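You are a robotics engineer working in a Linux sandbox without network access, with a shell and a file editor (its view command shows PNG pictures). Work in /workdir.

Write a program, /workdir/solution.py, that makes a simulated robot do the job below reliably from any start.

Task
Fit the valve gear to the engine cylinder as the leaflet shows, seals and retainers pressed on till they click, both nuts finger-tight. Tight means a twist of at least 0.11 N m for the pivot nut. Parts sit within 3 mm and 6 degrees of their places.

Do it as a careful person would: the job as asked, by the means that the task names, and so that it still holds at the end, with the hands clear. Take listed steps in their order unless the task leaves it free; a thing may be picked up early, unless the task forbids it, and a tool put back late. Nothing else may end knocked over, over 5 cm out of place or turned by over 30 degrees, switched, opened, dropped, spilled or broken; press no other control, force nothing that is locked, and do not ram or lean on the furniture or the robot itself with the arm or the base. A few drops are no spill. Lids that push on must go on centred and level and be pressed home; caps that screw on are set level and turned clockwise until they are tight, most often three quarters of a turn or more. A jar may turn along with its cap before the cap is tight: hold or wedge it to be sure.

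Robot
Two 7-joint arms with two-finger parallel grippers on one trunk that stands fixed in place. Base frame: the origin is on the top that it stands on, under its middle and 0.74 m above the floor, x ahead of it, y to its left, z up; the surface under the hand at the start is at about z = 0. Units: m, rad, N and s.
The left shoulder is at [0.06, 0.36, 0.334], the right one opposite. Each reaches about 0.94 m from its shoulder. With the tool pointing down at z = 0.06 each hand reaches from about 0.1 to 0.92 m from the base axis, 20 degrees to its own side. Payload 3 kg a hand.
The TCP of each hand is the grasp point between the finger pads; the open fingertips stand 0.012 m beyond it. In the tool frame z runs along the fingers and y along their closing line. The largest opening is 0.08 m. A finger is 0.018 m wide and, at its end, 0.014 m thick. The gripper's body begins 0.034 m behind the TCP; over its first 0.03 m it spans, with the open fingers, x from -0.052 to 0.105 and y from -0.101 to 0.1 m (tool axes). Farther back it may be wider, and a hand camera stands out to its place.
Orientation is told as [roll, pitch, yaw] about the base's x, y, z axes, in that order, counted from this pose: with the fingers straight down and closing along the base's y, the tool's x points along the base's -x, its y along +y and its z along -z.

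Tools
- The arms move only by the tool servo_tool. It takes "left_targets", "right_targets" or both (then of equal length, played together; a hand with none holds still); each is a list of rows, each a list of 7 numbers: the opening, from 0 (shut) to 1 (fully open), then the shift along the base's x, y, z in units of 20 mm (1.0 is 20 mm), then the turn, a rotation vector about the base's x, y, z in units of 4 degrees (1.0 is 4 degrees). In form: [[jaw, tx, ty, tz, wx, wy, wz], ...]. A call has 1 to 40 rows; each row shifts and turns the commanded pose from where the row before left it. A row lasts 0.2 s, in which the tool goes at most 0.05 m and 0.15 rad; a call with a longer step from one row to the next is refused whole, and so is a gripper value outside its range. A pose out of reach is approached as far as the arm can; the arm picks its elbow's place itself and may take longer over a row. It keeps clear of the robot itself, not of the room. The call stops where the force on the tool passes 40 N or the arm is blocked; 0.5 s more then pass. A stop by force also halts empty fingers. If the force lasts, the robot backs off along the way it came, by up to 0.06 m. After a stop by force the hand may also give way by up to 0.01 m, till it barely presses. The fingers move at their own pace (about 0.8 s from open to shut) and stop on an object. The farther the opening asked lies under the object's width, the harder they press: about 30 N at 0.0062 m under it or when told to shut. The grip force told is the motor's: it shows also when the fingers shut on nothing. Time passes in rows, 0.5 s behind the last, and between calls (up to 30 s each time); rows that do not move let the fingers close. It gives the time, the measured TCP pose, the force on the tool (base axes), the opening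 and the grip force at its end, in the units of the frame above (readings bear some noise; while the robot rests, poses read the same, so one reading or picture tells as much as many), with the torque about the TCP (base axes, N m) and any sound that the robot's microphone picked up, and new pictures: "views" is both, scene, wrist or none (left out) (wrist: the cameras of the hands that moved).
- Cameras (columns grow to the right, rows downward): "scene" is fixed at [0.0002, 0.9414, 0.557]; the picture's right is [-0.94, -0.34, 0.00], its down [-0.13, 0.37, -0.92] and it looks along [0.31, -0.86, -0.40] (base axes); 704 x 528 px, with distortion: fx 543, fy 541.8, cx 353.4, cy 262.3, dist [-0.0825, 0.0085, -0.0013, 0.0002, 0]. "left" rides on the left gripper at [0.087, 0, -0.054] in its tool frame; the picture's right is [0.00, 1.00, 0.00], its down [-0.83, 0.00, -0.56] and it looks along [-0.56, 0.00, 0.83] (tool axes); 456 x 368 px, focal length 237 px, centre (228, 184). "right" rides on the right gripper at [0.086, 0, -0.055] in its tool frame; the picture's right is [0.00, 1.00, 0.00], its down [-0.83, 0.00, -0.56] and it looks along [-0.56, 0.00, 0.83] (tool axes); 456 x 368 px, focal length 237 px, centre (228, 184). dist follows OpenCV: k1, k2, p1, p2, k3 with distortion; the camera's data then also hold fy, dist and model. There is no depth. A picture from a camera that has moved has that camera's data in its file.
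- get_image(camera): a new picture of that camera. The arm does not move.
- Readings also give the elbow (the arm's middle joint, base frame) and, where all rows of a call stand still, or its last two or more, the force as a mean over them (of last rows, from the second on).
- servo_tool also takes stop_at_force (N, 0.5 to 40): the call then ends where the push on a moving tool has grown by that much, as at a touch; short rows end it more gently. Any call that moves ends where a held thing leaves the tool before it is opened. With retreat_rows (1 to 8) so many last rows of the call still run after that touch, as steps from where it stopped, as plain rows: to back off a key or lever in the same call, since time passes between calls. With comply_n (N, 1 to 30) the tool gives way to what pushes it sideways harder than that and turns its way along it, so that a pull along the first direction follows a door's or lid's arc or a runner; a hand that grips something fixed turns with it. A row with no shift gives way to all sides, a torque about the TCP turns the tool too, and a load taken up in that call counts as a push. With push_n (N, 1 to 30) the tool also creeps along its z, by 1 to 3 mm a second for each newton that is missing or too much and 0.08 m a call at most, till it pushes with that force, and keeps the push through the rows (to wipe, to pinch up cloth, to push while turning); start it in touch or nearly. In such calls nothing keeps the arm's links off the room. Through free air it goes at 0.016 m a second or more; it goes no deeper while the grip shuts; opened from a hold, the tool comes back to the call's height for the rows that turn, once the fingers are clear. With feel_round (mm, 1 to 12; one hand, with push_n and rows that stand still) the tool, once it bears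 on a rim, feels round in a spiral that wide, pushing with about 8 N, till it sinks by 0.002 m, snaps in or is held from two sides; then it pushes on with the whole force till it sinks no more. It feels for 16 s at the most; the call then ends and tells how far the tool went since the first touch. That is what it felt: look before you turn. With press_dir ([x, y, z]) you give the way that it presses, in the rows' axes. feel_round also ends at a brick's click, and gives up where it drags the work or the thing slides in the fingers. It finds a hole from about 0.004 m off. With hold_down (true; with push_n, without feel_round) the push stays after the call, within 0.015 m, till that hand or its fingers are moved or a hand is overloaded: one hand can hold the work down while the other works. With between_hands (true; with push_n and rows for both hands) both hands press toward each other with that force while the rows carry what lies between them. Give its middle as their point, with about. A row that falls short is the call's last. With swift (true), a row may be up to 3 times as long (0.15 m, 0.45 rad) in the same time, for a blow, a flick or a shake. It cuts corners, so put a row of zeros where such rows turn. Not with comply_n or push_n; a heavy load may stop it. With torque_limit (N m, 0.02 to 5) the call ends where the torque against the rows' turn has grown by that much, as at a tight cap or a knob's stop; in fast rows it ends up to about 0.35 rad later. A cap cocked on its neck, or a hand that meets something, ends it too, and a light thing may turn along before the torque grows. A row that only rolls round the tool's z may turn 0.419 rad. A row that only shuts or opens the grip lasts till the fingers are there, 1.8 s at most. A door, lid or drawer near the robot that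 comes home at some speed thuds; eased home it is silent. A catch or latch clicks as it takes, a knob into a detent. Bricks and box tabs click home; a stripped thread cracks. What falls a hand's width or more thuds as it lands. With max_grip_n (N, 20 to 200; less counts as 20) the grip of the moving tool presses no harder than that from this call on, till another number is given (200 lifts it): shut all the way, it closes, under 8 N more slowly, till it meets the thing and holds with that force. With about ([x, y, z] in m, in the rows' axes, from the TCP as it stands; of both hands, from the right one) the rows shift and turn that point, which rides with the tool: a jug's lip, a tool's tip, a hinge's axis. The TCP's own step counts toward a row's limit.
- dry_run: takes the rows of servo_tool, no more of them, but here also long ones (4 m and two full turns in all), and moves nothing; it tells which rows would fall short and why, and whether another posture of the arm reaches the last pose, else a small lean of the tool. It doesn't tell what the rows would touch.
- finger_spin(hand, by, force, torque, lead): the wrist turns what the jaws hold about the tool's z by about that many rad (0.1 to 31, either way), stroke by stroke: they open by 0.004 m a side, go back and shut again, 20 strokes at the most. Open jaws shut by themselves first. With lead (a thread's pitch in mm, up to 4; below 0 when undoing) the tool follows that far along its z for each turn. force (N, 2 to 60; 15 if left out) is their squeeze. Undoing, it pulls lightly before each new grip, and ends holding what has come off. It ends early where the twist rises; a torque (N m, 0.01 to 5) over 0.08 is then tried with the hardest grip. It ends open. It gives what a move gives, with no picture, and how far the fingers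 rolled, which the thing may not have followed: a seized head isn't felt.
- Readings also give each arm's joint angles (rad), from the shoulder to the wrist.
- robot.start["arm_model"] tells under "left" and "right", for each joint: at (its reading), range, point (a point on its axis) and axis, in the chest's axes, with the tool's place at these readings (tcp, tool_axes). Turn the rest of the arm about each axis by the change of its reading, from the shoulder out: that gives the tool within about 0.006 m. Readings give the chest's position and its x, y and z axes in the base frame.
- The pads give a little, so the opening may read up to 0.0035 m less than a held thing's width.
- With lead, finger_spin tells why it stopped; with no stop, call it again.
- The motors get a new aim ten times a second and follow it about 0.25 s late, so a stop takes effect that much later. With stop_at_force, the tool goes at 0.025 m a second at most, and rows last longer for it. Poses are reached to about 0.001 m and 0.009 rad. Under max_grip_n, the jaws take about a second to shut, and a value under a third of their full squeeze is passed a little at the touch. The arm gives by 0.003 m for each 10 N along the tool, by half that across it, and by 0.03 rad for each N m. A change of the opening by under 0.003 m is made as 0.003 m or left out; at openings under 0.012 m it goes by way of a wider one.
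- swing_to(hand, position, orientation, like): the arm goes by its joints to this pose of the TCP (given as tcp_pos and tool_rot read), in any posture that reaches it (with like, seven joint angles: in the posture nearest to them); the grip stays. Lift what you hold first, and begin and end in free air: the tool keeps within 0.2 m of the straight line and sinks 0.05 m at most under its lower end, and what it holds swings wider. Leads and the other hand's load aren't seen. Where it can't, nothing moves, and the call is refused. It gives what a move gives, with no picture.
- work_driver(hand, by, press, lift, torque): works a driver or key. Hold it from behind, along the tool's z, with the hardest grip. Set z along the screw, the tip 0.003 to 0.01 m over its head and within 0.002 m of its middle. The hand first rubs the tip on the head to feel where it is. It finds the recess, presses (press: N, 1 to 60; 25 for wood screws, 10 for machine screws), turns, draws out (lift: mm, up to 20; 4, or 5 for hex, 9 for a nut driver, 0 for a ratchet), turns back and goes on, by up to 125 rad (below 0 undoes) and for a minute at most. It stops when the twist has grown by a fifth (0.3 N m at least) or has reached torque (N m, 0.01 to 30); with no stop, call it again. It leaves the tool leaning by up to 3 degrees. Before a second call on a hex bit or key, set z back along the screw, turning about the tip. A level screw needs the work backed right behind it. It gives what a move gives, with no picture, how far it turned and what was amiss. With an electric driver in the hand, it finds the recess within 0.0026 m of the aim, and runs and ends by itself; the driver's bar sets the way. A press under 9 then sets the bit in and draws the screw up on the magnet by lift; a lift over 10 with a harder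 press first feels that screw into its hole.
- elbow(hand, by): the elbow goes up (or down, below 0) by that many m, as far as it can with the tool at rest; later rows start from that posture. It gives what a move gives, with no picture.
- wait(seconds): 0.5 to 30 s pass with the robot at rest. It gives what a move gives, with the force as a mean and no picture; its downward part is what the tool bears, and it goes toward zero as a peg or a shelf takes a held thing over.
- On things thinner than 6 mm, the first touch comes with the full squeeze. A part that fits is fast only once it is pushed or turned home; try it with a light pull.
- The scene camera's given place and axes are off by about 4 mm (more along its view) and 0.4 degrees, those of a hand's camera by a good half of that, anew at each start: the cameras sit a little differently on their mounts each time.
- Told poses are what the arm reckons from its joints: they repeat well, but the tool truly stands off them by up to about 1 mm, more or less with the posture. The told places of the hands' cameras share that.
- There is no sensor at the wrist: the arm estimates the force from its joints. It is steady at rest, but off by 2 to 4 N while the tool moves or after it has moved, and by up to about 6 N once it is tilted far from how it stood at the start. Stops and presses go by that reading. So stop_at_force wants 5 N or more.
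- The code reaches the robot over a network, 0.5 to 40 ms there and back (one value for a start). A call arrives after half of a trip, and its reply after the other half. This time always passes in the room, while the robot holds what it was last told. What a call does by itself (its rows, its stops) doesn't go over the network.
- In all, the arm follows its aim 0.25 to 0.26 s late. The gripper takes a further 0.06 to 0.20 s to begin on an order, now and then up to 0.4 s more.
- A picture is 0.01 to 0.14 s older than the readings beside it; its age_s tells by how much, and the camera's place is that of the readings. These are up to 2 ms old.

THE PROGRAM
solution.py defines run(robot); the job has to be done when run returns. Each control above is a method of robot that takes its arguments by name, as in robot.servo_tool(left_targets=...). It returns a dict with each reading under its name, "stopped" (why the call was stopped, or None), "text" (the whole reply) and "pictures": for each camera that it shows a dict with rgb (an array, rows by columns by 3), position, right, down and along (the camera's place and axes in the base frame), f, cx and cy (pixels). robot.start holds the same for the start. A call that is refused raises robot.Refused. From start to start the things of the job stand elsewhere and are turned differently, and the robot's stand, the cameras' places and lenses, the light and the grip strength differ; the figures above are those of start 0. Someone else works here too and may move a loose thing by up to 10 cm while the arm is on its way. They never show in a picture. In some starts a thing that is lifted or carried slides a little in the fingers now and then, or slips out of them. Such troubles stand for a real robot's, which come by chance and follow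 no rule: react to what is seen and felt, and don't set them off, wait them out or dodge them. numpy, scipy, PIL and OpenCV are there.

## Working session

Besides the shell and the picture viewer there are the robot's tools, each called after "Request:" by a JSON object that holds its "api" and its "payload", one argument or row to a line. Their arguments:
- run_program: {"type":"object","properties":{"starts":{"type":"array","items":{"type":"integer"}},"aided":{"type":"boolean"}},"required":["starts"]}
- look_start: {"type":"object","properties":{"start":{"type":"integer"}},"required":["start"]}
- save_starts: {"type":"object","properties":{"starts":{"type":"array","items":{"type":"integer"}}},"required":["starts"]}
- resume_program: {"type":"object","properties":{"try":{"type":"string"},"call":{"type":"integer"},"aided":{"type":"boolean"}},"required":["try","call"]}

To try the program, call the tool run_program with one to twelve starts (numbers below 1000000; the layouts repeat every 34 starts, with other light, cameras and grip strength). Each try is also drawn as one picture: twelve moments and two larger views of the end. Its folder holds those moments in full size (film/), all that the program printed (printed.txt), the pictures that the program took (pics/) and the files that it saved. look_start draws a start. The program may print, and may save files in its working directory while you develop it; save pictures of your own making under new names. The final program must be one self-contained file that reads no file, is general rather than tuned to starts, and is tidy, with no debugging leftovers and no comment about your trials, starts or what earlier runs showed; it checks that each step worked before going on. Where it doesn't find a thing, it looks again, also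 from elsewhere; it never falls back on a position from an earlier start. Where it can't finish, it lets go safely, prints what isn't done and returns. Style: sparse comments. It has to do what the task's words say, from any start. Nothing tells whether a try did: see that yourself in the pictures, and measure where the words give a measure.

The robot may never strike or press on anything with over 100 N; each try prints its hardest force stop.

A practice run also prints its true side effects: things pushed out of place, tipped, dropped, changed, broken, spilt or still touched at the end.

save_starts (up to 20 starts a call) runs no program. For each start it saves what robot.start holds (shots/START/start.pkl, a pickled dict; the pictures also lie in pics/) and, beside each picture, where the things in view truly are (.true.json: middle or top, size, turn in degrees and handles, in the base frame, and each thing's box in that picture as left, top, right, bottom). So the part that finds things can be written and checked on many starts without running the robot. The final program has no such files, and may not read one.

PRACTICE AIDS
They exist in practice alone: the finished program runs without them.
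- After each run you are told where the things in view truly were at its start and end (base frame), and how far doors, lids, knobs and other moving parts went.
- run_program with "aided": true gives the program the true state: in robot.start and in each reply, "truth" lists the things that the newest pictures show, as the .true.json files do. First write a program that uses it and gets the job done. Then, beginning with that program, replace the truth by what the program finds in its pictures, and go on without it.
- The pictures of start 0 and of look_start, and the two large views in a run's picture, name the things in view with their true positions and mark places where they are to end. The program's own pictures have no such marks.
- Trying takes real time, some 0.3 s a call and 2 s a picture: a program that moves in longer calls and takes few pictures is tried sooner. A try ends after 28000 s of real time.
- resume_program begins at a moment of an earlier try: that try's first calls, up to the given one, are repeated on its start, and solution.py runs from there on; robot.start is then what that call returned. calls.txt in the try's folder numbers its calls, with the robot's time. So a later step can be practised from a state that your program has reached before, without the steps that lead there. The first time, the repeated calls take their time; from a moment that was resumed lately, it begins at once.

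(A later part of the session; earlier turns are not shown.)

```bash
cd /workdir; cat src/55_scout.py
```

```text
ALL_ROUND = np.array([0, 0.6, -0.6, 1.3, -1.3, 2.2, -2.2, 3.1])
SURVEY = [(-0.13, 0.25), (0.13, 0.25), (0.13, 0), (-0.13, 0), (-0.13, -0.25), (0.13, -0.25)]
OUTSKIRTS = [(0.3, -0.3), (0.05, -0.5), (-0.22, -0.4), (-0.24, -0.05), (0, -0.12), (0, 0.13), (-0.2, 0.3), (0.15, 0.36)]
ALL_OVER = [(0, 0.5, 0), (-1, 0.1, 0), (0, 0.1, 0.3), (1, 0.1, 0), (0, 0, 0), (2, 0.1, 0), (-2, 0.1, 0),
            (0.5, 0.4, -0.2)]
BETWEEN_POSTS = [(0, 0, 0), (-1.2, 0, 0), (1.2, 0, 0), (np.pi, 0, 0), (0, 0.4, 0)]
PLAIN = 0.5


class Scout:
    """Moves the arms through free air and keeps the knowledge of the bench up to date."""

    def __init__(self, robot):
        self.arms = [Arm(robot, "left"), Arm(robot, "right")]
        self.bench = Bench()
        self.planner = Planner(self.bench, self.arms)
        self.busy = self.arms[1]
        self.views = [View(robot.start["pictures"][arm.name], arm) for arm in self.arms]
        self.doubted, self.surveys = [], 0

    def travel(self, arm, joints, path=()):
        """Swings the arm to the head of the path, once the other one is out of the way."""
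        if arm is not self.busy:
            self.travel(self.busy, HOME)
            self.busy = arm
        self.planner.attempt, shunned = path and (arm, path[-1], joints), []
        for _ in range(4):
            stops = self.planner.way(arm, joints, shunned)
            for via in stops or ():
                if not arm.swing(via, *path[:via is joints]):
                    shunned.append((arm.joints + via) / 2)
                    break
            else:
                if stops and (not path[1:] or arm.reaches(path[1:])):
                    arm.shaft = path
                    return
                break
        self.planner.note_failure()
        raise Trouble("the arm can't get there")

    def visit(self, target, ranges, yaws, leans, arms=None):
        """A list with a picture of the target from the first open viewpoint, if there is one."""
        for _ in range(3):
            found = self.planner.viewpoint(arms or sorted(self.arms, key=lambda arm: arm is not self.busy),
                                           target, ranges, yaws, leans)
            if not found:
                break
            arm, path, joints = found
            self.calibrate(arm)
            try:
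                self.travel(arm, joints, path)
                if arm.jaw < WIDEST:
                    arm.grip(WIDEST)
                if path[1:]:
                    arm.creep(path[-1])
                return [arm.look()]
            except Trouble as trouble:
                say('  visit', trouble)
                self.planner.note_failure()
            finally:
                arm.withdraw()
        return []

    def fixed_pieces(self):
        return self.bench.fixtures() + [piece for arm in self.arms for piece in arm.body.stand_pieces]

    def masked(self, views):
        for view, piece in itertools.product(views, self.fixed_pieces()):
            view.cover(piece)
        return views

    def find_work(self):
        bench, first, views = self.bench, self.views, []
        for count, (x, y) in enumerate([(0.33, 0.35), (0.33, -0.05), (0.4, 0.15), (0.3, 0.5), (0.3, -0.25)]):
            views += self.visit(np.array([x, y, 0]), (0.5, 0.45), (0, 0.4, -0.4), (0.6, 0.4), self.arms[:1])
            if count and views:
                bench.engine = bench.engine or find_engine(views)
            if bench.engine:
                bench.leaflet = find_leaflet(views + first, bench.engine)
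                bench.holder = find_holder(views, bench.engine)
            if bench.leaflet:
                break
        if not bench.engine:
            raise Trouble("the engine is not to be seen")
        self.calibrate(self.arms[0])
        bench.engine = self.arms[0].engine
        self.survey(KINDS[0], views)

    def engine_views(self, arm, stances):
        """Close pictures of the engine, each with the hand at a yaw, a lean and a roll."""
        engine, solid = self.bench.engine, self.planner.obstacles(arm)
        for yaw, lean, roll in stances:
            for extra, back in itertools.product((0, 0.25, -0.25), (0, 0.03)):
                pose = engine @ Pose(turn(0, 0, yaw) @ (0.035 - back, 0, 0.225), attitude(yaw, lean + extra, roll))
                joints, cost = self.planner.route(arm, [pose], WIDEST, solid)
                if cost < 1.0:
                    with contextlib.suppress(Trouble):
                        self.travel(arm, joints, [pose])
                        if arm.jaw < WIDEST:
                            arm.grip(WIDEST)
                        yield arm.look()
                    break

    def calibrate(self, arm):
        """Learns, once, how the arm's camera sits."""
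        engine, views = self.bench.engine, []
        if arm.engine or not engine:
            return
        for view in self.engine_views(arm, ALL_OVER):
            views.append(view)
            if len(views) >= 5:
                fix, found, support = calibrate(engine, views, self.bench.fitted)
                say('calib', arm.name, fix.p * 1000, turn_of(fix.R) * 1000, (found.p - engine.p) * 1000, found.yaw * 1000, support)
                if support.mean() > 0.35:
                    arm.fix, arm.engine = fix, found
                    return
        arm.fix, arm.engine = calibrate(engine, views, self.bench.fitted)[:2] if len(views) > 2 else (Pose(), engine)
        say('calib poor', arm.name, len(views))

    def survey(self, wanted, views=()):
        """Finds the loose parts anew; looks farther afield where the wanted ones don't show plainly."""
        bench, views, turned = self.bench, list(views), (0, 0, 0.9, -0.9)[self.surveys % 4]
        self.surveys += 1
        self.views, standing = [], None
        low, high = (0, bench.engine.p[1] - 0.65), bench.engine.p[:2] + (0.4, 0.42)
        for targets in (SURVEY, OUTSKIRTS):
            for x, y in targets:
                views += self.visit(bench.engine((x, y, 0)), (0.33, 0.4), ALL_ROUND + turned, (0.6, 0.35, 0.1, 0.8))
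            for view in views:
                view.clear = view.beside_fingers.copy()
            standing = standing or self.rods_in_holder(views)
            self.views = self.masked(views)
            chart = Chart(views, low, high)
            bench.loose = []
            for kind in SEAL, ROCKER, SPRING, NUT, RETAINER, ROD:
                if bench.free(kind):
                    found = self.candidates(kind, chart) + standing * (kind is ROD)
                    bench.loose += sorted(found, key=operator.attrgetter("merit"))[-len(bench.free(kind)):]
            bench.clutter = find_clutter(views, self.fixed_pieces() + [thing.solid for thing in bench.loose], low, high)
            say('survey', len(views), [(t.kind.name[:3], round(float(t.merit), 2), self.off(t)) for t in bench.loose], len(bench.clutter))
            if not self.short_of(wanted):
                break

    def short_of(self, kind):
        found = [thing for thing in self.bench.loose if thing.kind is kind and thing.merit > PLAIN]
        return len(found) < len(self.bench.free(kind))

    def rods_in_holder(self, views):
        bench, close = self.bench, []
        if bench.free(ROD):
            bench.holder = find_holder(views, bench.engine) or bench.holder
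            for yaw in (0.3, -0.4) if bench.holder else ():
                close += self.visit(bench.holder((0, 0, 0.07)), (0.28, 0.33), ALL_ROUND + yaw, (0, 0.25))
        if not close:
            return []
        bench.holder = best_placed(HOLDER, views + close, [bench.holder.shifted(by) for by in block(*[(-5, 0, 5)] * 2, (0,))]) or bench.holder
        fits = [sight_thing(Thing(ROD, bench.holder @ Pose((0, y, 0.006))), close, 0.002, 1e-6) for y in (-0.024, 0.024)]
        say('  holder', (bench.holder.p - bench.engine.p) * 1000, [support for rod, support in fits])
        return [Thing(ROD, rod.pose, 0.2 + support.mean() - self.doubt(rod)) for rod, support in fits]

    def doubt(self, thing):
        """What speaks against a part's being there: a place far out, or one that was tried in vain."""
        return 0.25 * (self.bench.engine.inverse()(thing.middle)[1] < -0.4) \
            + 0.15 * sum(kind is thing.kind and norm(place - thing.middle) < 0.015 for kind, place in self.doubted)

    def nearest_views(self, thing):
        views = [view for view in self.views if view.sees(view.project(thing.solid[:, :3])).mean() > 0.7]
        return sorted(views, key=lambda view: norm(view.camera.p - thing.middle))[:3]

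    def candidates(self, kind, chart):
        """What may be parts of this kind, each rated by its colour and its edges."""
        spots = [(merit, Thing(kind, kind.lying(place, yaw, kind.rolls[0]))) for merit, place, yaw in chart.spots(kind)]
        spots = [(merit / 2 - self.doubt(thing), thing) for merit, thing in spots
                 if all(gap_between(balls(thing.middle, 0), other.solid) > 0.003 for other in self.bench.loose)]
        found = []
        for merit, thing in sorted(spots, key=operator.itemgetter(0))[-6:]:
            views = self.nearest_views(thing)
            yaws = np.arange(0, kind.period, kind.period / 2) if kind.period else [0]
            edges = [sight_thing(Thing(kind, thing.pose @ Pose.flat(0, 0, 0, yaw)), views)[1].mean() for yaw in yaws if views]
            found.append(Thing(kind, thing.pose, merit + max(edges, default=0.2) / 2))
        return found

    def identify(self, thing):
        """Finds out just where and how the part lies, from closer by till that is plain."""
        kind, close, ranking = thing.kind, [], []
        if kind is ROD and thing.upright:
            return
        views = self.nearest_views(thing)
        for turned in (0, 1.7, -1.7, None):
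            if len(views) > 1:
                if close:
                    chart = Chart(close, thing.middle[:2] - 0.1, thing.middle[:2] + 0.1)
                    others = [other for other in self.bench.loose if other is not thing]
                    spots = [spot for spot in chart.spots(kind)
                             if all(norm((other.middle - spot[1])[:2]) > 0.012 for other in others)]
                    if spots:
                        _, place, yaw = max(spots, key=lambda spot: spot[0] - 2 * norm(spot[1] - thing.middle))
                        thing.pose = kind.lying(place, yaw, kind.rolls[0])
                ranking, seen_in = ways_to_lie(thing, views), views
                say('  lies', len(close), [(rollof(t), round(float(m), 2)) for m, t in ranking], self.off(ranking[0][1]))
                if ranking[0][0] > max(1.1, *[merit + 0.17 for merit, _ in ranking[1:]], 0) and (close or not thing.moved):
                    break
            if turned is not None:
                first = close[0].tool.yaw - np.pi if close else 0
                close += self.masked(self.visit(thing.middle, (0.16, 0.2, 0.25, 0.3), first + turned + ALL_ROUND, (0.3, 0.6, 0)))
                views = close if len(close) > 1 else []
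        if not ranking or ranking[0][0] < 0.7 or sight_thing(ranking[0][1], seen_in)[1].mean() < 0.36:
            self.doubted.append((kind, thing.middle))
            raise Lost(f"no {kind.name} lies where one seemed to")
        thing.pose, thing.moved = ranking[0][1].pose, False
        if thing.upright:
            thing.pose = Pose.flat(*thing.pose.p, thing.pose.yaw)

    def on_posts(self, kind):
        """For each free post of the kind, the part that is seen on it, or None."""
        arm = min(self.arms, key=lambda arm: norm(arm.body.shoulder - self.bench.engine.p) - 0.2 * (arm is self.busy))
        self.calibrate(arm)
        views = list(itertools.islice(self.engine_views(arm, BETWEEN_POSTS), 3))
        return arm, {side: self.on_post(kind, side, views) for side in self.bench.free(kind) if views}

    def on_post(self, kind, side, views):
        fits, engine = [], views[0].arm.engine
        for height in np.arange(kind.rest, min(kind.entry, kind.rest + 0.04), 0.005):
            for yaw in (0, 0.35, -0.35) if kind.period else (0,):
                guess = Thing(kind, engine @ kind.place(side, height) @ Pose.flat(0, 0, 0, yaw))
                thing, support = sight_thing(guess, views, 0.0007, 0.1, 0.01, 0.002)
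                fits.append((np.sort(support + [overlap(thing, view, 0) for view in views])[-2:].mean(), thing))
        merit, thing = max(fits, key=operator.itemgetter(0))
        say('  on post', kind.name, side, round(merit, 2), (engine @ kind.place(side)).inverse()(thing.pose.p) * 1000, round(np.degrees(wrap(thing.pose.yaw - engine.yaw)), 1), self.off(thing))
        return thing if merit > 0.65 else None
```

```bash
cd /workdir; cat src/60_job.py; cat tools/body.py tools/mk.sh tools/aid.py tools/rec.py
```

```text
def way_left(arm, seat):
    """How far the held part is above its place on the post."""
    return seat.inverse()(arm.pose(arm.load.pose.p))[2] - arm.load.kind.rest


class Job(Scout):
    def pick(self, thing, grasp):
        arm, kind, planned, views, merit = grasp.arm, thing.kind, thing.pose, [], 0.0
        self.travel(arm, grasp.joints, grasp.path)
        arm.grip(grasp.opening)

        def sight():
            views.extend([arm.look()] if kind is ROD else self.masked([arm.look()]))
            found, support = sight_thing(thing, views, twist=0.1 if kind.period or not thing.upright else 1e-6)
            say('  see', (found.middle - thing.middle) * 1000, support, round(overlap(found, views[-1]), 2), self.off(found))
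            thing.pose = found.pose
            return support[-1] + overlap(found, views[-1]) * (kind is not ROD)

        for pose in grasp.path[1:-2]:
            (arm.go if pose.p[2] > 0.14 else arm.creep)(thing.pose @ planned.inverse() @ pose)
            if pose.p[2] - grasp.tool.p[2] < 0.1 and abs(pose.p[2] - grasp.tool.p[2] - 0.06) > 0.01:
                merit = sight()
        if merit < (0.15 if kind is ROD else 0.6):
            raise Lost(f"the {kind.name} is no longer there")
        tool = thing.pose @ planned.inverse() @ grasp.tool
        if hand_gap(tool, grasp.opening, self.bench.solid(thing)) < 0.0005:
            thing.moved = True
            raise Trouble("no room for the fingers")
        if not (arm.move(tool.raised(0.008), step=0.005, stop_at_force=10) and arm.move(tool, step=0.002, stop_at_force=10)):
            raise Lost("the fingers met something")
        sight()
        offset = arm.pose.inverse()(thing.middle) - grasp.load.middle
        arm.grip(0)
        say('  grip', arm.opening, round(grasp.width, 4), offset * 1000)
        thing.moved = True
        if not -0.0045 < arm.opening - grasp.width < 0.002:
            arm.grip(grasp.opening)
            raise Lost(f"the fingers did not close on the {kind.name}")
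        self.bench.loose.remove(thing)
        arm.load = Thing(kind, grasp.load.pose.shifted(offset * (1, 0, 1)))
        self.check_grip(arm, arm.look())
        arm.withdraw()

    def check_grip(self, arm, view):
        before = arm.load
        arm.load, support = sight_load(before, view)
        say('  load', [((t.middle - before.middle) * 1000, round(np.degrees(setting_lean(t)[0]), 1), round(s, 2)) for t, s in sight_load.last], self.off(Thing(before.kind, arm.pose @ arm.load.pose)))
        return support

    def set_down(self, arm):
        """Puts the held part on a free spot, as nearly upright as the hand allows."""
        staging = self.planner.staging(arm, self.bench.free(arm.load.kind)[0])
        if not staging:
            raise Trouble("no free spot on the bench")
        path, joints, thing = staging
        self.travel(arm, joints, path)
        arm.creep(path[-2])
        arm.move(path[-1], step=0.002, stop_at_force=7)
        arm.let_go(0.012)
        thing.moved = True
        self.bench.loose.append(thing)
        arm.withdraw()
        say('  staged', thing.middle * 1000, rollof(thing), self.off(thing))

    def come_above(self, arm, load, side):
        """Brings the hand over the post. Gives the post's foot, turned as the part is to sit on it."""
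        kind, views = load.kind, []
        yaw, joints, _ = self.planner.fitting(arm, load, side)
        if joints is None:
            raise Trouble("the post is out of reach")
        seat = kind.place(side, 0) @ Pose.flat(0, 0, 0, yaw)
        tool = arm.engine @ seat @ load.pose.inverse()
        self.travel(arm, joints, descent(tool.raised(kind.entry), travel_height(kind)))
        for lift in (0.045, 0.012):
            arm.go(tool.raised(kind.entry + lift))
            views.append(arm.look())
            if arm.load:
                views[-1].cover(moved(load.solid + (0, 0, 0, 0.001), views[-1].tool @ load.pose))
        engine, support = sight_engine(arm.engine, views, self.bench.fitted)
        say('  engine', (engine.p - arm.engine.p) * 1000, support)
        if arm.load:
            self.check_grip(arm, views[-1])
        return engine @ seat

    def put_on(self, arm, seat):
        """Gets the held part started on its post."""
        kind, held = arm.load.kind, arm.load.pose
        if kind is not ROD and abs(setting_lean(arm.load)[0]) > 0.13:
            raise Trouble(f"the {kind.name} sits askew in the fingers")
        for miss in (0, 0), (0.001, 0), (-0.001, 0):
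            arm.settle(seat.shifted((*miss, kind.entry + 0.003)) @ held.inverse())
            if kind is NUT:
                arm.sink(0.011, 6)
            elif arm.sink(0.01, 7):
                arm.feel_round(3)
            say('  in', round((way_left(arm, seat) + kind.rest - kind.entry) * 1000, 1), arm.stopped[:30], arm.heard)
            if way_left(arm, seat) < kind.entry - kind.rest - 0.002:
                return
            arm.go(arm.aim.raised(0.006), step=0.003)
        raise Trouble(f"the {kind.name} does not go on")

    def slide_down(self, arm, seat):
        """Pushes the held part down its post and lets go; gives how far above its place it was then."""
        snaps = arm.load.kind in (SEAL, RETAINER)
        if way_left(arm, seat) > 0.007:
            arm.sink(way_left(arm, seat) - 0.006, 12, step=0.004)
        say('  down', round(way_left(arm, seat) * 1000, 1), arm.stopped[:30])
        if way_left(arm, seat) < 0.009:
            arm.sink(way_left(arm, seat) + (0.015 if snaps else 0.008), 30 if snaps else 7)
        if way_left(arm, seat) > 0.0025 and not snaps:
            say('  feel', round(way_left(arm, seat) * 1000, 1))
            arm.feel_round(2)
        left = way_left(arm, seat)
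        say('  home', round(left * 1000, 1), arm.stopped[:30], arm.heard)
        arm.let_go(0.006)
        return left

    def press(self, arm, kind, seat, left):
        """Presses a seal or retainer down with the fingertips, astride the valve's stem, till it clicks."""
        touch = seat @ Pose((0, 0, kind.rest + kind.height + 0.012), FINGERS_DOWN)
        for _ in range(3):
            if self.clicked():
                break
            arm.go(touch.raised(max(left, 0) + 0.007), step=0.005)
            arm.grip(0.009)
            if left > 0.003:
                arm.sink(left, 12, step=0.004)
            arm.sink(0.023, 34)
            left = arm.pose.p[2] - touch.p[2]
            say('  pressed', (arm.pose.p - touch.p) * 1000, arm.heard)
        if arm.jaw < 0.012:
            arm.go(arm.aim.raised(0.012), step=0.005)
            arm.grip(0.02)
        return self.clicked()

    def clicked(self):
        return any("snap" in arm.heard for arm in self.arms)

    def tighten(self, arm, seat):
        """Runs the held nut down; tells whether it came tight, and no sooner than at the rocker arm."""
        start, turned = way_left(arm, seat), 0.0
        arm.load = None
        for _ in range(8):
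            turned += arm.spin(by=31, force=15, torque=0.2, lead=PITCH)
            left = start - turned / (2 * np.pi) * PITCH * MM
            say('  spun', round(turned, 1), round(left * 1000, 1), arm.pose.p[2], arm.stopped[:40])
            if "twist" in arm.stopped:
                if left < 0.003:
                    return True
                turned -= arm.spin(by=-min(turned + 1, 31), force=15, lead=-PITCH)
                arm.let_go(0.008)
            elif left < -0.003:
                arm.go(Pose(seat((0, 0, NUT.rest + NUT.hold + 0.003)), arm.aim.R), step=0.003)
        return False

    def make_fast(self, arm, seat, side):
        """Brings home the held part that is on its post."""
        kind = arm.load.kind
        if kind is NUT:
            fast = self.tighten(arm, seat)
        else:
            left = self.slide_down(arm, seat)
            fast = self.press(arm, kind, seat, left) if kind in (SEAL, RETAINER) else left < 0.0025
        if not fast:
            raise Trouble(f"the {kind.name} is not home")
        self.bench.fitted.append((kind, side))
        self.planner.attempt = None
        for each in self.arms:
            each.heard = ""
        arm.move(arm.aim.raised(0.02), step=0.01)
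        arm.withdraw()

    def fit_one(self, kind):
        """Takes a part of the kind and fits it, or else sets it down where it is easier to take."""
        side = self.bench.free(kind)[0]
        things = [thing for thing in self.bench.loose if thing.kind is kind]
        for thing in sorted(things, key=lambda thing: (thing.merit > PLAIN, thing.moved), reverse=True):
            self.identify(thing)
            grasp = self.planner.direct_grasp(thing, side, self.busy) or self.planner.any_grasp(thing)
            if grasp:
                break
        else:
            raise Lost(f"no {kind.name} can be taken")
        say(kind.name, side, grasp.arm.name, grasp.direct, (thing.middle - self.bench.engine.p) * 1000, rollof(thing), 'lean %.2f' % np.arcsin(grasp.tool.R[2, 0]))
        arm = grasp.arm
        self.calibrate(arm)
        self.pick(thing, grasp)
        if grasp.direct:
            seat = self.come_above(arm, arm.load, side)
            self.put_on(arm, seat)
            self.make_fast(arm, seat, side)
        else:
            self.set_down(arm)

    def take_up(self, arm, thing, side):
        """Takes hold again of a part that sits on its post but is not fast, and brings it home."""
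        kind = thing.kind
        load = Thing(kind, Pose((0, 0, kind.hold), FINGERS_DOWN).inverse())
        seat = self.come_above(arm, load, side)
        arm.grip(kind.width + (0.007 if kind is SPRING else 0.011))
        tool = seat.raised(seat.inverse()(thing.pose.p)[2]) @ load.pose.inverse()
        if not arm.move(tool, step=0.003, stop_at_force=10):
            raise Trouble("the fingers met something")
        arm.grip(0)
        say('  regrip', arm.opening)
        if abs(arm.opening - kind.width) > 0.003:
            raise Lost(f"no {kind.name} is on the post")
        arm.load = load
        self.make_fast(arm, seat, side)

    def recover(self, kind, trouble):
        """Frees the hand and finds out where the parts are."""
        self.busy.withdraw()
        if self.busy.load:
            self.set_down(self.busy)
        if isinstance(trouble, Lost):
            self.survey(kind)
        if self.short_of(kind):
            arm, things = self.on_posts(kind)
            for side, thing in things.items():
                if thing:
                    self.take_up(arm, thing, side)

    def fit_pair(self, kind):
        trouble = None
        for _ in range(24):
            if not self.bench.free(kind):
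                return
            try:
                if trouble:
                    self.recover(kind, trouble)
                else:
                    self.fit_one(kind)
                trouble = None
            except (Trouble, self.busy.robot.Refused) as new:
                say('TROUBLE', new, self.busy.pose.p, self.busy.stopped[:60])
                if not isinstance(new, Slip):
                    self.planner.note_failure()
                trouble = trouble if isinstance(trouble, Lost) else new
        raise Trouble(f"the {kind.name} would not go on")

    def clear_off(self):
        """Puts down what the hand still holds and parks the arm."""
        arm = self.busy
        with contextlib.suppress(Trouble, arm.robot.Refused):
            arm.withdraw()
            if arm.load:
                self.set_down(arm)
            self.travel(arm, HOME)


def run(robot):
    job = Job(robot)
    try:
        job.find_work()
        for kind in KINDS:
            job.fit_pair(kind)
    except (Trouble, robot.Refused) as trouble:
        print("Stopped:", trouble)
    job.clear_off()
    for kind in KINDS:
        if job.bench.free(kind):
            print(f"Not done: {len(job.bench.free(kind))} x {kind.name}")


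def rollof(t): return int(round(np.degrees(np.arctan2(t.pose.R[2,1],t.pose.R[2,2]))))
def _off(job,th):
    T=[t for t in (job.arms[0].robot.truth or []) if NAMES.get(t['name']) is th.kind]
    if not T: return ''
    t=min(T,key=lambda t:norm(t['centre']-th.middle)); return 'T%s/%d'%(np.round((th.middle-t['centre'])*1000).astype(int).tolist(),t['tilt'])
Scout.off=_off
_run=run
def run(robot):
    robot=Recorder(robot)
    try: _run(robot)
    except Exception:
        import traceback; say(traceback.format_exc()); print('CRASH')
    finally: robot.save()
cd /workdir; cat src/*.py tools/aid.py tools/rec.py ${1:-/tmp/body.py} > solution.py; python3 -c "import ast;ast.parse(open('solution.py').read())"


NAMES={"valve stem seal":SEAL,"valve spring":SPRING,"spring retainer":RETAINER,"push rod":ROD,"rocker arm":ROCKER,"pivot nut":NUT}
def truth_thing(t):
    k=NAMES[t['name']]; yaw=np.radians(t['yaw']+(90 if k is ROCKER else 0))
    return Thing(k,Pose.flat(*t['centre'][:2],.006 if k is ROD else 0,yaw))
def truth_bench(T):
    T=list({(t['name'],*t['centre']):t for t in T}.values())
    rods=[t['centre'] for t in T if t['name']=='push rod']
    if len(rods)<2: return None
    b=Bench(); r=np.mean(rods,0)
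    b.engine=Pose((r[0]-.08,r[1]+.2,0)); b.holder=Pose((r[0],r[1],0))
    for t in T:
        if t['name'] in NAMES: b.loose.append(truth_thing(t))
        if t['name']=='leaflet' and abs(t['centre'][1]-b.engine.p[1])<.45: b.leaflet=Pose.flat(*t['centre'][:2],0,np.radians(t['yaw']+90))@Pose((-.094,0,0))
    return b


import pickle
class Recorder:
    def __init__(s, robot):
        s._r = robot; s.start = robot.start; s.Refused = robot.Refused; s.n = -1; s.f = open('rec.pkl', 'wb'); pickle.dump(s.start, s.f); s.truth = robot.start.get('truth')
    def __getattr__(s, name):
        def call(**k):
            o = getattr(s._r, name)(**k); s.n += 1; pickle.dump((name, k, o), s.f); s.f.flush()
            odd=[l[:130] for l in o['text'].split('\n') if not l.startswith(('t:','left_','right_','chest','left joints','right joints','stopped: None','taken','every row','fingers rolled','strokes','heard: snap')) and not any(w in l for w in('as much as was asked','since the first touch','it sank and bears','twist at the wrist','stops so far','hardest press of'))]
            if odd: say('   !!',s.n,name,odd)
            if o.get('truth'): s.truth = o['truth']
            return o
        return call
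    def save(s):
        import resource; say('MEM', resource.getrusage(0).ru_maxrss // 1000, 'CPU', int(resource.getrusage(0).ru_utime))
np.set_printoptions(precision=2, suppress=True, linewidth=170)
_f = open('log.txt', 'w')
def say(*a): print(' '.join(str(x) for x in a).replace('np.float64','').replace('np.float32','').replace('array',''), file=_f, flush=True)
```

```bash
cd /workdir; cat src/25_models.py src/30_view.py src/46_find.py
```

```text
def block(x, y, z):
    return np.array(list(itertools.product(x, y, z))) * MM


# One finger from its pad outward, in the tool's frame.
FINGER = [block((-9, 9), (-0.5, 14), (-7, 12)),
          np.r_[block((-9, 9), (7, 15), (-5,)), block((-11, 11), (14, 27), (-26,))],
          block((-11, 11), (4, 27), (-45, -26))]

# The engine's frame stands on the bench under its middle, with x toward the valves (mm).
HOLE, STUD, VALVE, SIDES, DECK = -25, 0, 26, (-21, 21), 105.6


def engine_shape(fitted=()):
    shape = Shape().outline(rectangle(-65, 65, 70), 4.6, 1, 6, 3)
    shape.prism(rectangle(-48, 48, 49), 11, 100).prism(rectangle(-20, 57, 57), 20, 95)
    for y in SIDES:
        shape.ring(HOLE, y, 103.3, 3.44, 1).ring(HOLE, y, DECK, 5.45)
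        shape.ring(STUD, y, DECK, 5.4, 1).wall(STUD, y, 108, 148, 5.4, 1)
        shape.wall(STUD, y, 153, 165, 3.92, 1).ring(STUD, y, 165.8, 3.92, 1)
        shape.ring(VALVE, y, DECK, 7.73).ring(VALVE, y, 110.2, 7.73)
        shape.wall(VALVE, y, 113, 148, 3.24).ring(VALVE, y, 149.4, 3.24)
        shape.post(STUD, y, 100, 150.1, 5.4).post(STUD, y, 100, 165.8, 3.92)
        shape.post(VALVE, y, 100, 110.2, 7.73).post(VALVE, y, 100, 149.4, 3.24)
    for kind, side in fitted:
        shape.shade(kind.shape, kind.place(side).p)
    return shape


def holder_shape():
    shape = Shape().outline(rectangle(-29, 29, 45), 41, 0, 5, 3).outline(rectangle(-29, 29, 45), 0, 1, 5, 3)
    return shape.prism(rectangle(-29, 29, 45), 0, 41)


def on_leaflet(across, up):
    """The leaflet's frame stands at the middle of its foot line, with x toward its back."""
    return np.stack(np.broadcast_arrays(0.577 * np.array(up), across, up), -1).reshape(-1, 3)


def leaflet_shape():
    corners = on_leaflet((-211, -211, 211, 211), (262, 0, 0, 262))
    return functools.reduce(lambda shape, ends: shape.line(*ends, 0, 8), zip(corners, corners[1:]), Shape())


ENGINE, HOLDER, LEAFLET = engine_shape(), holder_shape(), leaflet_shape()
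SPOKES = 1.06 * unit(block(*[(-1, 0, 1)] * 3))


class View:
    """One picture of a hand's camera."""

    def __init__(self, picture, arm):
        self.arm, self.opening = arm, arm.opening
        self.told = camera_pose(picture)
        self.tool = self.told @ arm.mount.inverse()
        rgb = picture["rgb"].astype(np.float32)
        self.size = np.array(rgb.shape[1::-1])
        self.focal = np.array([picture["f"], picture.get("fy", picture["f"])])
        self.centre = np.array([picture["cx"], picture["cy"]]) - 0.5
        if picture.get("dist") is not None:
            lens = np.c_[np.r_[np.diag(self.focal), [[0, 0]]], np.r_[self.centre, 1]]
            rgb = cv2.undistort(rgb, lens, np.array(picture["dist"], float))
        self.smooth = cv2.GaussianBlur(rgb, (0, 0), 0.6)
        self.clear = np.ones(rgb.shape[:2], np.float32)
        for side in (1, -1):
            for piece in FINGER:
                self.cover(balls(self.tool((piece + (0, self.opening / 2, 0)) * (1, side, 1)), 0.0003))
        self.beside_fingers = self.clear.copy()

    @property
    def camera(self):
        return self.told @ self.arm.fix

    def tint(self):
        """How much greener, bluer and lighter each pixel is than the wood round it, in logs."""
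        red, green, blue = cv2.split(np.log(self.smooth + 8))
        colour = np.dstack([green - red, blue - green, (red + green + blue) / 3])
        ahead = self.on_plane(np.dstack(np.meshgrid(*map(np.arange, self.size))), 0)[..., 0]
        warm = (self.beside_fingers > 0) & (colour[..., 0] < -0.18) & (colour[..., 1] < -0.27)
        likely = warm & (ahead > 0.05) & (ahead < 0.6)
        wood = np.median(colour[likely] if likely.sum() > 2000 else colour.reshape(-1, 3), 0)
        for reach, spread in ((25, (0.12, 0.15, 0.8)), (10, (0.07, 0.09, 0.45))):
            alike = np.float32(np.all(np.abs(colour - wood) < spread, -1) * self.beside_fingers)
            wood = (cv2.GaussianBlur(colour * alike[..., None], (0, 0), reach) + 0.02 * wood) \
                / (cv2.GaussianBlur(alike, (0, 0), reach)[..., None] + 0.02)
        return cv2.split(np.float32(colour - wood))

    def paints(self):
        """How plainly each pixel shows each of the colours that matter, from 0 to 1."""
        green, blue, light = self.tint()
        paints = {"pale": ramp(blue, 0.05, 0.15), "brown": ramp(0.5 * blue - green, 0.04, 0.1) * ramp(green, -0.02, -0.06),
                  "green": ramp(np.minimum(green + 0.3 * blue, green - blue), 0.08, 0.2) * ramp(light, 0.1, -0.1),
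                  "brass": ramp(blue - 0.3 * np.minimum(light, 0), -0.08, -0.22),
                  "dark": ramp(blue + green, 0.05, 0.2) * ramp(light, -0.2, -0.45) * ramp(blue, -0.03, 0.05),
                  "steel": ramp(blue + 0.2 * np.maximum(light, 0), 0.04, 0.12) * ramp(light, -0.5, -0.25)}
        paints["any"] = np.max([*paints.values()], 0)
        return paints

    def pixels(self, local):
        return self.centre + self.focal * local[..., :2] / np.maximum(local[..., 2:], 1e-3)

    def project(self, points):
        return self.pixels(self.camera.inverse()(points))

    def on_plane(self, pixels, z):
        camera = self.camera
        flat = (np.asarray(pixels) - self.centre) / self.focal
        rays = np.concatenate([flat, np.ones_like(flat[..., :1])], -1) @ camera.R.T
        return camera.p + rays * ((z - camera.p[2]) / np.minimum(rays[..., 2:], -1e-3))

    def cover(self, solid):
        """Marks the picture as out of sight within the hull of these balls."""
        local = self.camera.inverse()(solid[:, :3])[:, None] + solid[:, None, 3:] * SPOKES
        local = local[local[..., 2] > 0.01]
        if len(local):
            hull = cv2.convexHull(np.clip(self.pixels(local), -2e4, 2e4).round().astype(np.int32))
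            cv2.fillConvexPoly(self.clear, hull, 0)
            cv2.polylines(self.clear, [hull], True, 0, 3)

    def sees(self, pixels, covered_too=False):
        inside = np.all((pixels > 3) & (pixels < self.size - 4), -1)
        return inside & (covered_too | (sample(self.clear, pixels) > 0.99))

    def trace(self, rows, placed):
        """Pixels and outward normals of edge rows; placed is the thing in the camera's frame."""
        pixels = self.pixels(placed(rows[:, :3]))
        along = unit(self.pixels(placed(rows[:, :3] + 1e-4 * rows[:, 3:6])) - pixels)
        normals = np.c_[along[:, 1], -along[:, 0]]
        outward = self.pixels(placed(rows[:, :3] + 1e-4 * rows[:, 6:9])) - pixels
        return pixels, normals * np.where(np.sum(normals * outward, 1) < 0, -1, 1)[:, None]

    def nearest_edges(self, pixels, normals, signs, reach):
        """Offsets along the normals to the likeliest edge within reach, with weights."""
        steps = np.arange(-reach - 1.5, reach + 1.6, 0.5)
        lines = pixels[:, None] + normals[:, None] * steps[:, None]
        along = np.c_[normals[:, 1], -normals[:, 0]][:, None]
        profile = sum(sample(self.smooth, lines + k * along) for k in (-0.8, 0, 0.8)) / 3
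        slope = profile[:, 2:] - profile[:, :-2]
        strength = steepness(slope, signs[:, None])
        before, middle, after = strength[:, :-2], strength[:, 1:-1], strength[:, 2:]
        steps = steps[2:-2]
        peaks = (middle >= before) & (middle > after)
        merit = peaks * middle / (middle + 12) * np.exp(-0.7 * (steps / reach) ** 2)
        best = np.arange(len(pixels)), merit.argmax(1)
        bend = np.minimum(before[best] - 2 * middle[best] + after[best], -1e-6)
        offset = steps[best[1]] + 0.5 * np.clip(0.5 * (before[best] - after[best]) / bend, -1, 1)
        return offset, peaks[best] * middle[best] ** 2 / (middle[best] ** 2 + 5 ** 2)


def steepness(slopes, signs):
    return np.where(signs == 0, norm(slopes) / np.sqrt(3), np.maximum(signs * slopes.mean(-1), 0))


def ramp(values, start, end):
    return np.clip((values - start) / (end - start), 0, 1)


def camera_pose(picture):
    axes = np.c_[picture["right"], picture["down"], picture["along"]]
    return Pose(picture["position"], Rotation.from_matrix(axes).as_matrix())


def sample(image, pixels):
    flat = np.clip(np.asarray(pixels, np.float32).reshape(-1, 2), -1e4, 1e4)
    padded = np.zeros((-(-max(len(flat), 1) // 512) * 512, 2), np.float32)
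    padded[:len(flat)] = flat
    values = cv2.remap(image, padded.reshape(-1, 512, 2), None, cv2.INTER_LINEAR,
                       borderMode=cv2.BORDER_REPLICATE)
    values = values.reshape(-1, *image.shape[2:])[:len(flat)]
    return values.reshape(*np.shape(pixels)[:-1], *image.shape[2:])


def likeliest_values(shape, views, place, guess, spread, held=False, count=400):
    """Of many values round the guess, those that put the shape's edges on the strongest slopes."""
    trials = np.random.default_rng(0).normal(size=(count, len(guess))) * np.linspace(0, 1, count)[:, None] ** 0.5
    merit = -0.01 * np.sum(trials ** 2, 1)
    for view in views:
        placed = place(guess, view)
        rows = shape.edges(placed.inverse().p)
        pixels, normals = view.trace(rows, placed)
        moves = [view.pixels(place(guess + 0.01 * step, view)(rows[:, :3])) - pixels for step in np.diag(spread)]
        pixels = pixels + np.tensordot(trials, moves, 1) / 0.01
        slope = sample(view.smooth, pixels + 0.8 * normals) - sample(view.smooth, pixels - 0.8 * normals)
        strength = steepness(slope, rows[:, 9])
        merit += np.sum(view.sees(pixels, held) * strength / (strength + 15), 1) / max(len(rows), 20)
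    return guess + trials[merit.argmax()] * spread


def fit_edges(shape, views, place, guess, spread, reaches=(3, 2, 1.5, 1.5), held=False, search=False):
    """Moves a shape till its edges lie on those of the pictures.

    place(values, view) is the shape's pose in that camera's frame; spread is how far the values
    may be off the guess. Gives the values and the share of edges met in each picture.
    """
    guess, spread = np.array(guess, float), np.array(spread, float)
    values = likeliest_values(shape, views, place, guess, spread, held) if search else guess.copy()
    for reach in reaches:
        matches = []
        for view in views:
            placed = place(values, view)
            rows = shape.edges(placed.inverse().p)
            pixels, normals = view.trace(rows, placed)
            seen = view.sees(pixels, held)
            rows, pixels, normals = rows[seen], pixels[seen], normals[seen]
            offset, weight = view.nearest_edges(pixels, normals, rows[:, 9], reach)
            matches.append((view, rows[:, :3], normals, np.sum(pixels * normals, 1) + offset, weight))

        def misses(trial):
            return [np.sum(view.pixels(place(trial, view)(points)) * normals, 1) - target
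                    for view, points, normals, target, _ in matches]

        weights = np.concatenate([match[4] for match in matches])
        error = np.concatenate(misses(values))
        slopes = np.column_stack([(np.concatenate(misses(values + 1e-3 * step)) - error) / 1e-3
                                  for step in np.diag(spread)])
        change = np.zeros(len(values))
        for _ in range(5):
            trust = weights / (1 + ((error + slopes @ change) / (0.3 * reach)) ** 2) ** 2
            change = -np.linalg.solve(slopes.T @ (trust[:, None] * slopes) + np.eye(len(values)),
                                      slopes.T @ (trust * error) + (values - guess) / spread)
        values += change * spread
    support = [np.sum(match[4] * (np.abs(miss) < 0.8)) / max(len(miss), 20)
               for match, miss in zip(matches, misses(values))]
    return values, np.array(support)




def lattice(low, high, pitch, heights):
    xs, ys = (np.arange(a, b, pitch) for a, b in zip(low, high))
    return np.stack(np.meshgrid(xs, ys, heights, indexing="ij"), -1)


def likeliest(views, paint, inside, outside, low, high, yaws, pitch, allowed=(0.2, 0.5)):
    """The three poses at which the points inside best show the paint, and those outside don't."""
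    places = lattice(low, high, pitch, [0.0])
    merit = np.zeros((len(yaws), *places.shape[:2]))
    for (index, yaw), view in itertools.product(enumerate(yaws), views):
        for points, wanted in ((inside, 1), (outside, 0)):
            pixels = view.project(places + points @ turn(0, 0, yaw).T)
            misfit = np.abs(sample(view.paints[paint], pixels) - wanted)
            merit[index] += np.mean((allowed[wanted] - misfit) * view.sees(pixels), -1)
    peaks = np.argwhere(merit == ndimage.maximum_filter(merit, (3, 9, 9)))
    peaks = sorted(peaks, key=lambda peak: -merit[tuple(peak)])[:3]
    return [Pose.flat(*places[i, j, 0], yaws[k]) for k, i, j in peaks]


def best_placed(shape, views, guesses):
    """The guess, refined, that the pictures bear out best; None if they bear out none."""
    fits = [fit_edges(shape, views, lambda values, view: view.camera.inverse() @ Pose.flat(*values),
                      (*guess.p, guess.yaw), (0.01, 0.01, 0.001, 0.05), (7, 5, 4, 3, 2, 2)) for guess in guesses]
    values, support = max(fits, key=lambda fit: fit[1].sum())
    return Pose.flat(*values) if support.max() > 0.35 else None


def fence(x, y, z):
    """Points round a rectangle with these half sizes (mm)."""
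    points = block(np.linspace(-x, x, 5), np.linspace(-y, y, 5), (z,))
    return points[np.any(np.abs(points[:, :2]) > (0.99 * x * MM, 0.99 * y * MM), 1)]


def find_engine(views):
    guesses = likeliest(views, "pale", np.r_[fence(42, 43, DECK), fence(59, 64, 5)],
                        np.r_[fence(73, 78, 0), fence(90, 95, 0)], (0.2, -0.3), (0.55, 0.6), (-0.1, 0, 0.1), 0.005)
    return best_placed(ENGINE, views, guesses)


def find_holder(views, engine):
    guesses = likeliest(views, "brown", np.r_[fence(24, 40, 41), fence(12, 20, 41)], fence(42, 58, 20),
                        engine.p[:2] - (0.2, 0.36), engine.p[:2] + (0.2, 0.36), (-0.15, 0, 0.15), 0.005,
                        (0.03, 0.85))
    return best_placed(HOLDER, views, [guesses[0].shifted(by) for by in block(range(-20, 21, 10), (-8, 0, 8), (0,))])


def find_leaflet(views, engine):
    along = np.linspace(-203, 203, 21)
    inside = np.r_[on_leaflet(along, 7), on_leaflet((-203, 203), np.c_[20:200:30])] * MM
    outside = np.r_[block((-10,), along[::2], (0,)), block((6,), (-280, -250, -235, -222, 222, 235, 250, 280), (5,))]
    guesses = likeliest(views, "pale", inside, outside, engine.p[:2] + (0.09, -0.25), engine.p[:2] + (0.28, 0.3),
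                        np.arange(-0.28, 0.29, 0.04), 0.008)
    return best_placed(LEAFLET, views, guesses[:1])


class Chart:
    """The colours just above a level, as the views agree on them, between two corners."""
    PITCH = 0.0015

    def __init__(self, views, low, high, level=0.0):
        self.places = lattice(low, high, self.PITCH, [level + 0.009])[:, :, 0]
        total, sums = np.zeros(self.places.shape[:2], np.float32), {}
        for view in views:
            pixels = view.project(self.places)
            weight = np.float32(view.sees(pixels) * (0.3 / norm(self.places - view.camera.p)) ** 3)
            total += weight
            for name, paint in view.paints.items():
                sums[name] = sums.get(name, 0) + weight * sample(paint, pixels)
        self.paints = {name: value / (total + 0.03) for name, value in sums.items()}

    def spots(self, kind):
        """Merit, place and direction of the patches that look like the part; the best first."""
        length, width = kind.patch
        ticks = np.arange(-(length // 3 + 9), length // 3 + 10) * self.PITCH / MM
        grid = np.stack(np.meshgrid(ticks, ticks, indexing="ij"), -1)
        merit, yaws = np.zeros((2, *self.places.shape[:2]), np.float32)
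        for yaw in np.arange(0, np.pi, width / length / 2) if length > width else [0.0]:
            local = np.abs(grid @ turn(0, 0, yaw)[:2, :2])
            beyond = norm(np.maximum(local - ((length - width) / 2, 0), 0)) - width / 2
            inside, around = beyond < 0, (beyond > 4) & (beyond < 9)
            match = cv2.filter2D(self.paints[kind.paints[0]], -1, inside / inside.sum() - 1.3 * around / around.sum())
            yaws[match > merit] = yaw + np.pi / 2 * (kind is ROD)
            merit = np.maximum(merit, match)
        peaks = np.argwhere((merit > 0.15) & (merit == ndimage.maximum_filter(merit, 13)))
        return sorted([(merit[i, j], self.places[i, j] - 0.009 * UP, yaws[i, j]) for i, j in peaks],
                      key=operator.itemgetter(0), reverse=True)


def find_clutter(views, known, low, high):
    """Balls over what else stands on the bench: the columns of space that no view looks through."""
    places = lattice(low, high, 0.01, np.arange(0.004, 0.16, 0.014))
    free, filled = np.zeros((2, *places.shape[:3]), bool)
    for view in views:
        pixels, plain = view.project(places), ~ndimage.binary_opening(view.paints["any"] > 0.6)
        off = sample(np.float32(ndimage.distance_transform_edt(plain)), pixels)
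        off *= norm(places - view.camera.p) / view.focal[0]
        free |= view.sees(pixels) & (off > 0.007)
        filled |= view.sees(pixels) & (off < 0.004)
    for solid in known:
        free |= KDTree(solid[:, :2]).query(places[:, :, :1, :2])[0] < 0.02 + solid[:, 3].max()
    taken = np.logical_and.accumulate(~free, 2) & filled[..., :1]
    return balls(places[taken & ~ndimage.binary_erosion(taken)], 0.002)
```

```bash
cd /workdir; cat /tmp/probe.py; cat tools/plans.py; sed -n 1,60p tools/dev.py; cat tools/state.py
```

```text
import re
def run(robot):
    job=Job(robot); L,R=job.arms; out=[]
    L.swing(HOME)
    base=np.array([.06,.36,0])
    for yaw0 in (-1.0,1.0,2.6):
        pose=Pose((.36,.1,.3),attitude(yaw0)); q=next(R.body.postures(pose))
        for via in R.body.stages(R.joints,q): R.swing(via)
        for dy,lean,z,ang in itertools.product(np.arange(-1,1.01,.333),(0,-.35,.45),(.015,.07,.16),(-1.2,-.7,-.2)):
            u=np.array([np.cos(ang),np.sin(ang),0]); A=attitude(yaw0+dy,lean)
            P=[Pose(base+u*.3+.3*UP,A)]+[Pose(base+u*r+z*UP,A) for r in np.arange(.3,.068,-.006)][:39]
            t=robot.dry_run(right_targets=R.rows(P))['text']
            m=re.search(r'row (\d+)',t) if 'short' in t else None
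            out.append((R.joints,L.joints,[(p.p,p.R) for p in P],m and int(m.group(1)),t))
    pickle.dump((robot.start['arm_model'],out),open('probe.pkl','wb'))
"""plans every layout from the true places, without the robot"""
exec(open('/workdir/tools/dev.py').read())
import time
def layout(n):
    T=shot_truth(n)
    for d in glob.glob('/workdir/runs/0*_start%d'%n):
        if os.path.exists(d+'/log.pkl') and d in DATA: T=T+load(d)[2]
    job=Job(FakeRobot(n)); job.bench=job.planner.bench=truth_bench(T)
    for a in job.arms: a.joints=HOME.copy(); a.engine=job.bench and job.bench.engine
    return job
if __name__=='__main__':
  for n in map(int,sys.argv[1:]):
    job=layout(n); b=job.bench; P=job.planner; t0=time.time(); out=[]
    if not b: print(n,'no truth'); continue
    def go(arm,q):
        if arm is not job.busy: go(job.busy,HOME); job.busy=arm
        t=time.time(); w=P.way(arm,q,[]); 
        if not w or time.time()-t>1.5: out.append('WAY%s(%.0fs)'%(w and len(w),time.time()-t))
        arm.joints=q; arm.pose=arm.body.forward(q)[0]
    for kind in KINDS:
        for th in [t for t in b.loose if t.kind is kind]:
            side=b.free(kind)[0]
            for _ in range(3):
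                g=P.direct_grasp(th,side,job.busy) or P.any_grasp(th)
                if not g: out.append('NONE:%s%s'%(kind.name,((th.middle-b.engine.p)[:2]*1000).round())); break
                go(g.arm,g.joints); b.loose.remove(th); g.arm.load=g.load
                if g.direct:
                    go(g.arm,P.fitting(g.arm,g.load,side)[1]); out.append(g.arm.name[0]+('*' if abs(g.joints[2])>.9 else '')); g.arm.load=None; break
                g.arm.opening=g.width; s=P.staging(g.arm,side)
                if not s: out.append('NOSTAGE'); g.arm.load=None; break
                go(g.arm,s[1]); th=s[2]; b.loose.append(th); g.arm.load=None; out.append('stage-%s-%s(%.1f)'%(kind.name[:3],g.arm.name[0],g.cost))
            b.fitted.append((kind,side))
    print(n,len(b.fitted),b.engine.p[:2],' '.join(out),'%.0fs'%(time.time()-t0),flush=True)
import glob,pickle,json,os,sys
import numpy as np
src=''.join(open(f).read() for f in sorted(glob.glob('/workdir/src/*.py')))
exec(compile(src,'src','exec'),globals())
np.set_printoptions(precision=2,suppress=True,linewidth=170)
class FakeArm:
    def __init__(s,start,h):
        s.name=h; s.opening=.08; s.fix=Pose()
        tool=Pose(start[h+'_tcp_pos'],Rotation.from_euler('xyz',start[h+'_tool_rot']).as_matrix()@FINGERS_DOWN)
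        s.mount=tool.inverse()@camera_pose(start['pictures'][h])
def load(d):
    """views of an old-style log: returns arms, views by hand, truth"""
    n=int(d.rstrip('/').split('start')[-1]); st=pickle.load(open(f'/workdir/shots/{n}/start.pkl','rb'))
    arms={h:FakeArm(st,h) for h in('left','right')}; V={'left':[],'right':[]}; T={}
    for name,k,o in pickle.load(open(d+'/log.pkl','rb')):
        for h in arms:
            if h+'_grip_width' in o: arms[h].opening=o[h+'_grip_width']
        for h,p in o.get('pictures',{}).items():
            if h in V: V[h].append(View(p,arms[h])); V[h][-1].truth=o.get('truth')
        for t in o.get('truth',[]): T[(t['name'],*t['centre'])]=t
    return arms,V,list(T.values())
def engine_truth(T):
    r=np.mean([t['centre'] for t in T if t['name']=='push rod'],0); return np.array([r[0]-.08,r[1]+.2,0])
def draw(view,items,centre=None,half=90,sc=4,gam=1):
    """items: (shape, pose in camera)"""
    c=view.pixels(items[0][1](centre if centre is not None else [0,0,0])).astype(int)
    x0,y0=np.clip(c-half,0,view.size-2*half)
    im=(255*(view.smooth[y0:y0+2*half,x0:x0+2*half,::-1]/255)**gam).astype(np.uint8)
    im=cv2.resize(im,None,fx=sc,fy=sc,interpolation=cv2.INTER_CUBIC)
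    for sh,pl in items:
        rows=sh.edges(pl.inverse().p); px=view.pixels(pl(rows[:,:3])); ok=view.sees(px)
        for p,o in zip((px-[x0,y0]+.5)*sc-.5,ok): cv2.circle(im,tuple(np.int32(p*8)),8,(0,255,0) if o else (255,0,255),-1,cv2.LINE_AA,3)
    return im
def sheet(ims,cols,fn='/workdir/v/a.png'):
    ims=list(ims)
    while len(ims)%cols: ims.append(np.zeros_like(ims[0]))
    cv2.imwrite(fn,np.vstack([np.hstack(ims[i:i+cols]) for i in range(0,len(ims),cols)]))
DATA=sorted(glob.glob('/workdir/runs/008_*')+glob.glob('/workdir/runs/009_*'))
exec(open('/workdir/tools/aid.py').read())
class FakeRobot:
    def __init__(s,n): s.start=pickle.load(open(f'/workdir/shots/{n}/start.pkl','rb')) if isinstance(n,int) else n
def shot_truth(n): return [t for f in glob.glob(f'/workdir/shots/{n}/**/*.true.json',recursive=True) for t in (lambda j:j if isinstance(j,list) else j.get('things',j))(json.load(open(f)))]
def replay(d):
    """views of a Recorder log, with the arms' states"""
    st,log=read_rec(d); rb=FakeRobot(st); arms={h:Arm(rb,h) for h in('left','right')}; V=[]; T=st.get('truth')
    for i,(n,k,o) in enumerate(log):
        for h,a in arms.items():
            if h+'_tcp_pos' in o: a.read(o)
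        for h,p in o.get('pictures',{}).items():
            if h in arms:
                v=View(p,arms[h]); v.truth=o.get('truth'); v.state={h:(a.pose,a.joints) for h,a in arms.items()}; v.i=i; V.append(v)
    return arms,V,log
def survey_set(d):
    """(views that look at the bench from afar, truth list, engine place) for either log format"""
    if os.path.exists(d+'/log.pkl'):
        arms,V,T=load(d); return V['left']+V['right'],T,engine_truth(T)
    arms,V,log=replay(d); T=list({(t['name'],*t['centre']):t for v in V if v.i<53 for t in v.truth}.values())
    return [v for v in V if v.i<53],T,engine_truth(list({round(t['centre'][1],2):t for t in T if t['name']=='push rod'}.values()))
SETS=DATA+sorted(glob.glob('/workdir/runs/020_*'))
def start_views(d):
import sys,pickle,os,resource
d,stop,fn=sys.argv[1],int(sys.argv[2]),sys.argv[3]; os.chdir('/tmp')
f=open(d+'/rec.pkl','rb'); a=pickle.load(f)
if isinstance(a,tuple): st,log=a
else:
    st,log=a,[]
    while True:
        try: log.append(pickle.load(f))
        except Exception: break
G={}; exec(compile(open(d+'/solution.py').read(),'sol','exec'),G); G['Scout'].off=lambda s,t:''
class Stop(BaseException): pass
REF=[]
class Robot:
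    class Refused(Exception): pass
    start=st; i=0
    def __getattr__(s,name):
        def call(**k):
            if s.i>=min(stop,len(log)): raise Stop()
            n,kk,o=log[s.i]
            if n!=name or (name=='swing_to' and max(abs(x-y) for x,y in zip(k['like'],kk['like']))>1e-3):
                if name=='swing_to': REF.append((s.i,k)); raise s.Refused('replay')
                print('DIVERGED',s.i,n,name); raise Stop()
            s.i+=1; return o
        return call
jobs=[]; init=G['Scout'].__init__
def new(s,r): jobs.append(s); init(s,r)
G['Scout'].__init__=new
try: G['_run'](Robot())
except Stop: pass
j=jobs[0]; b=j.bench; P=lambda p:p and (p.p,p.R)
pickle.dump(dict(fix=[P(b.engine),P(b.holder),P(b.leaflet)],clutter=b.clutter,fitted=[(k.name,s) for k,s in b.fitted],loose=[(t.kind.name,P(t.pose)) for t in b.loose],
  arms=[(P(a.fix),P(a.engine),a.load and (a.load.kind.name,P(a.load.pose)),a.jaw) for a in j.arms],busy=j.arms.index(j.busy),refused=REF),open(fn,'wb'))
print('MEM',resource.getrusage(0).ru_maxrss//1000,'CPU',int(resource.getrusage(0).ru_utime))
```

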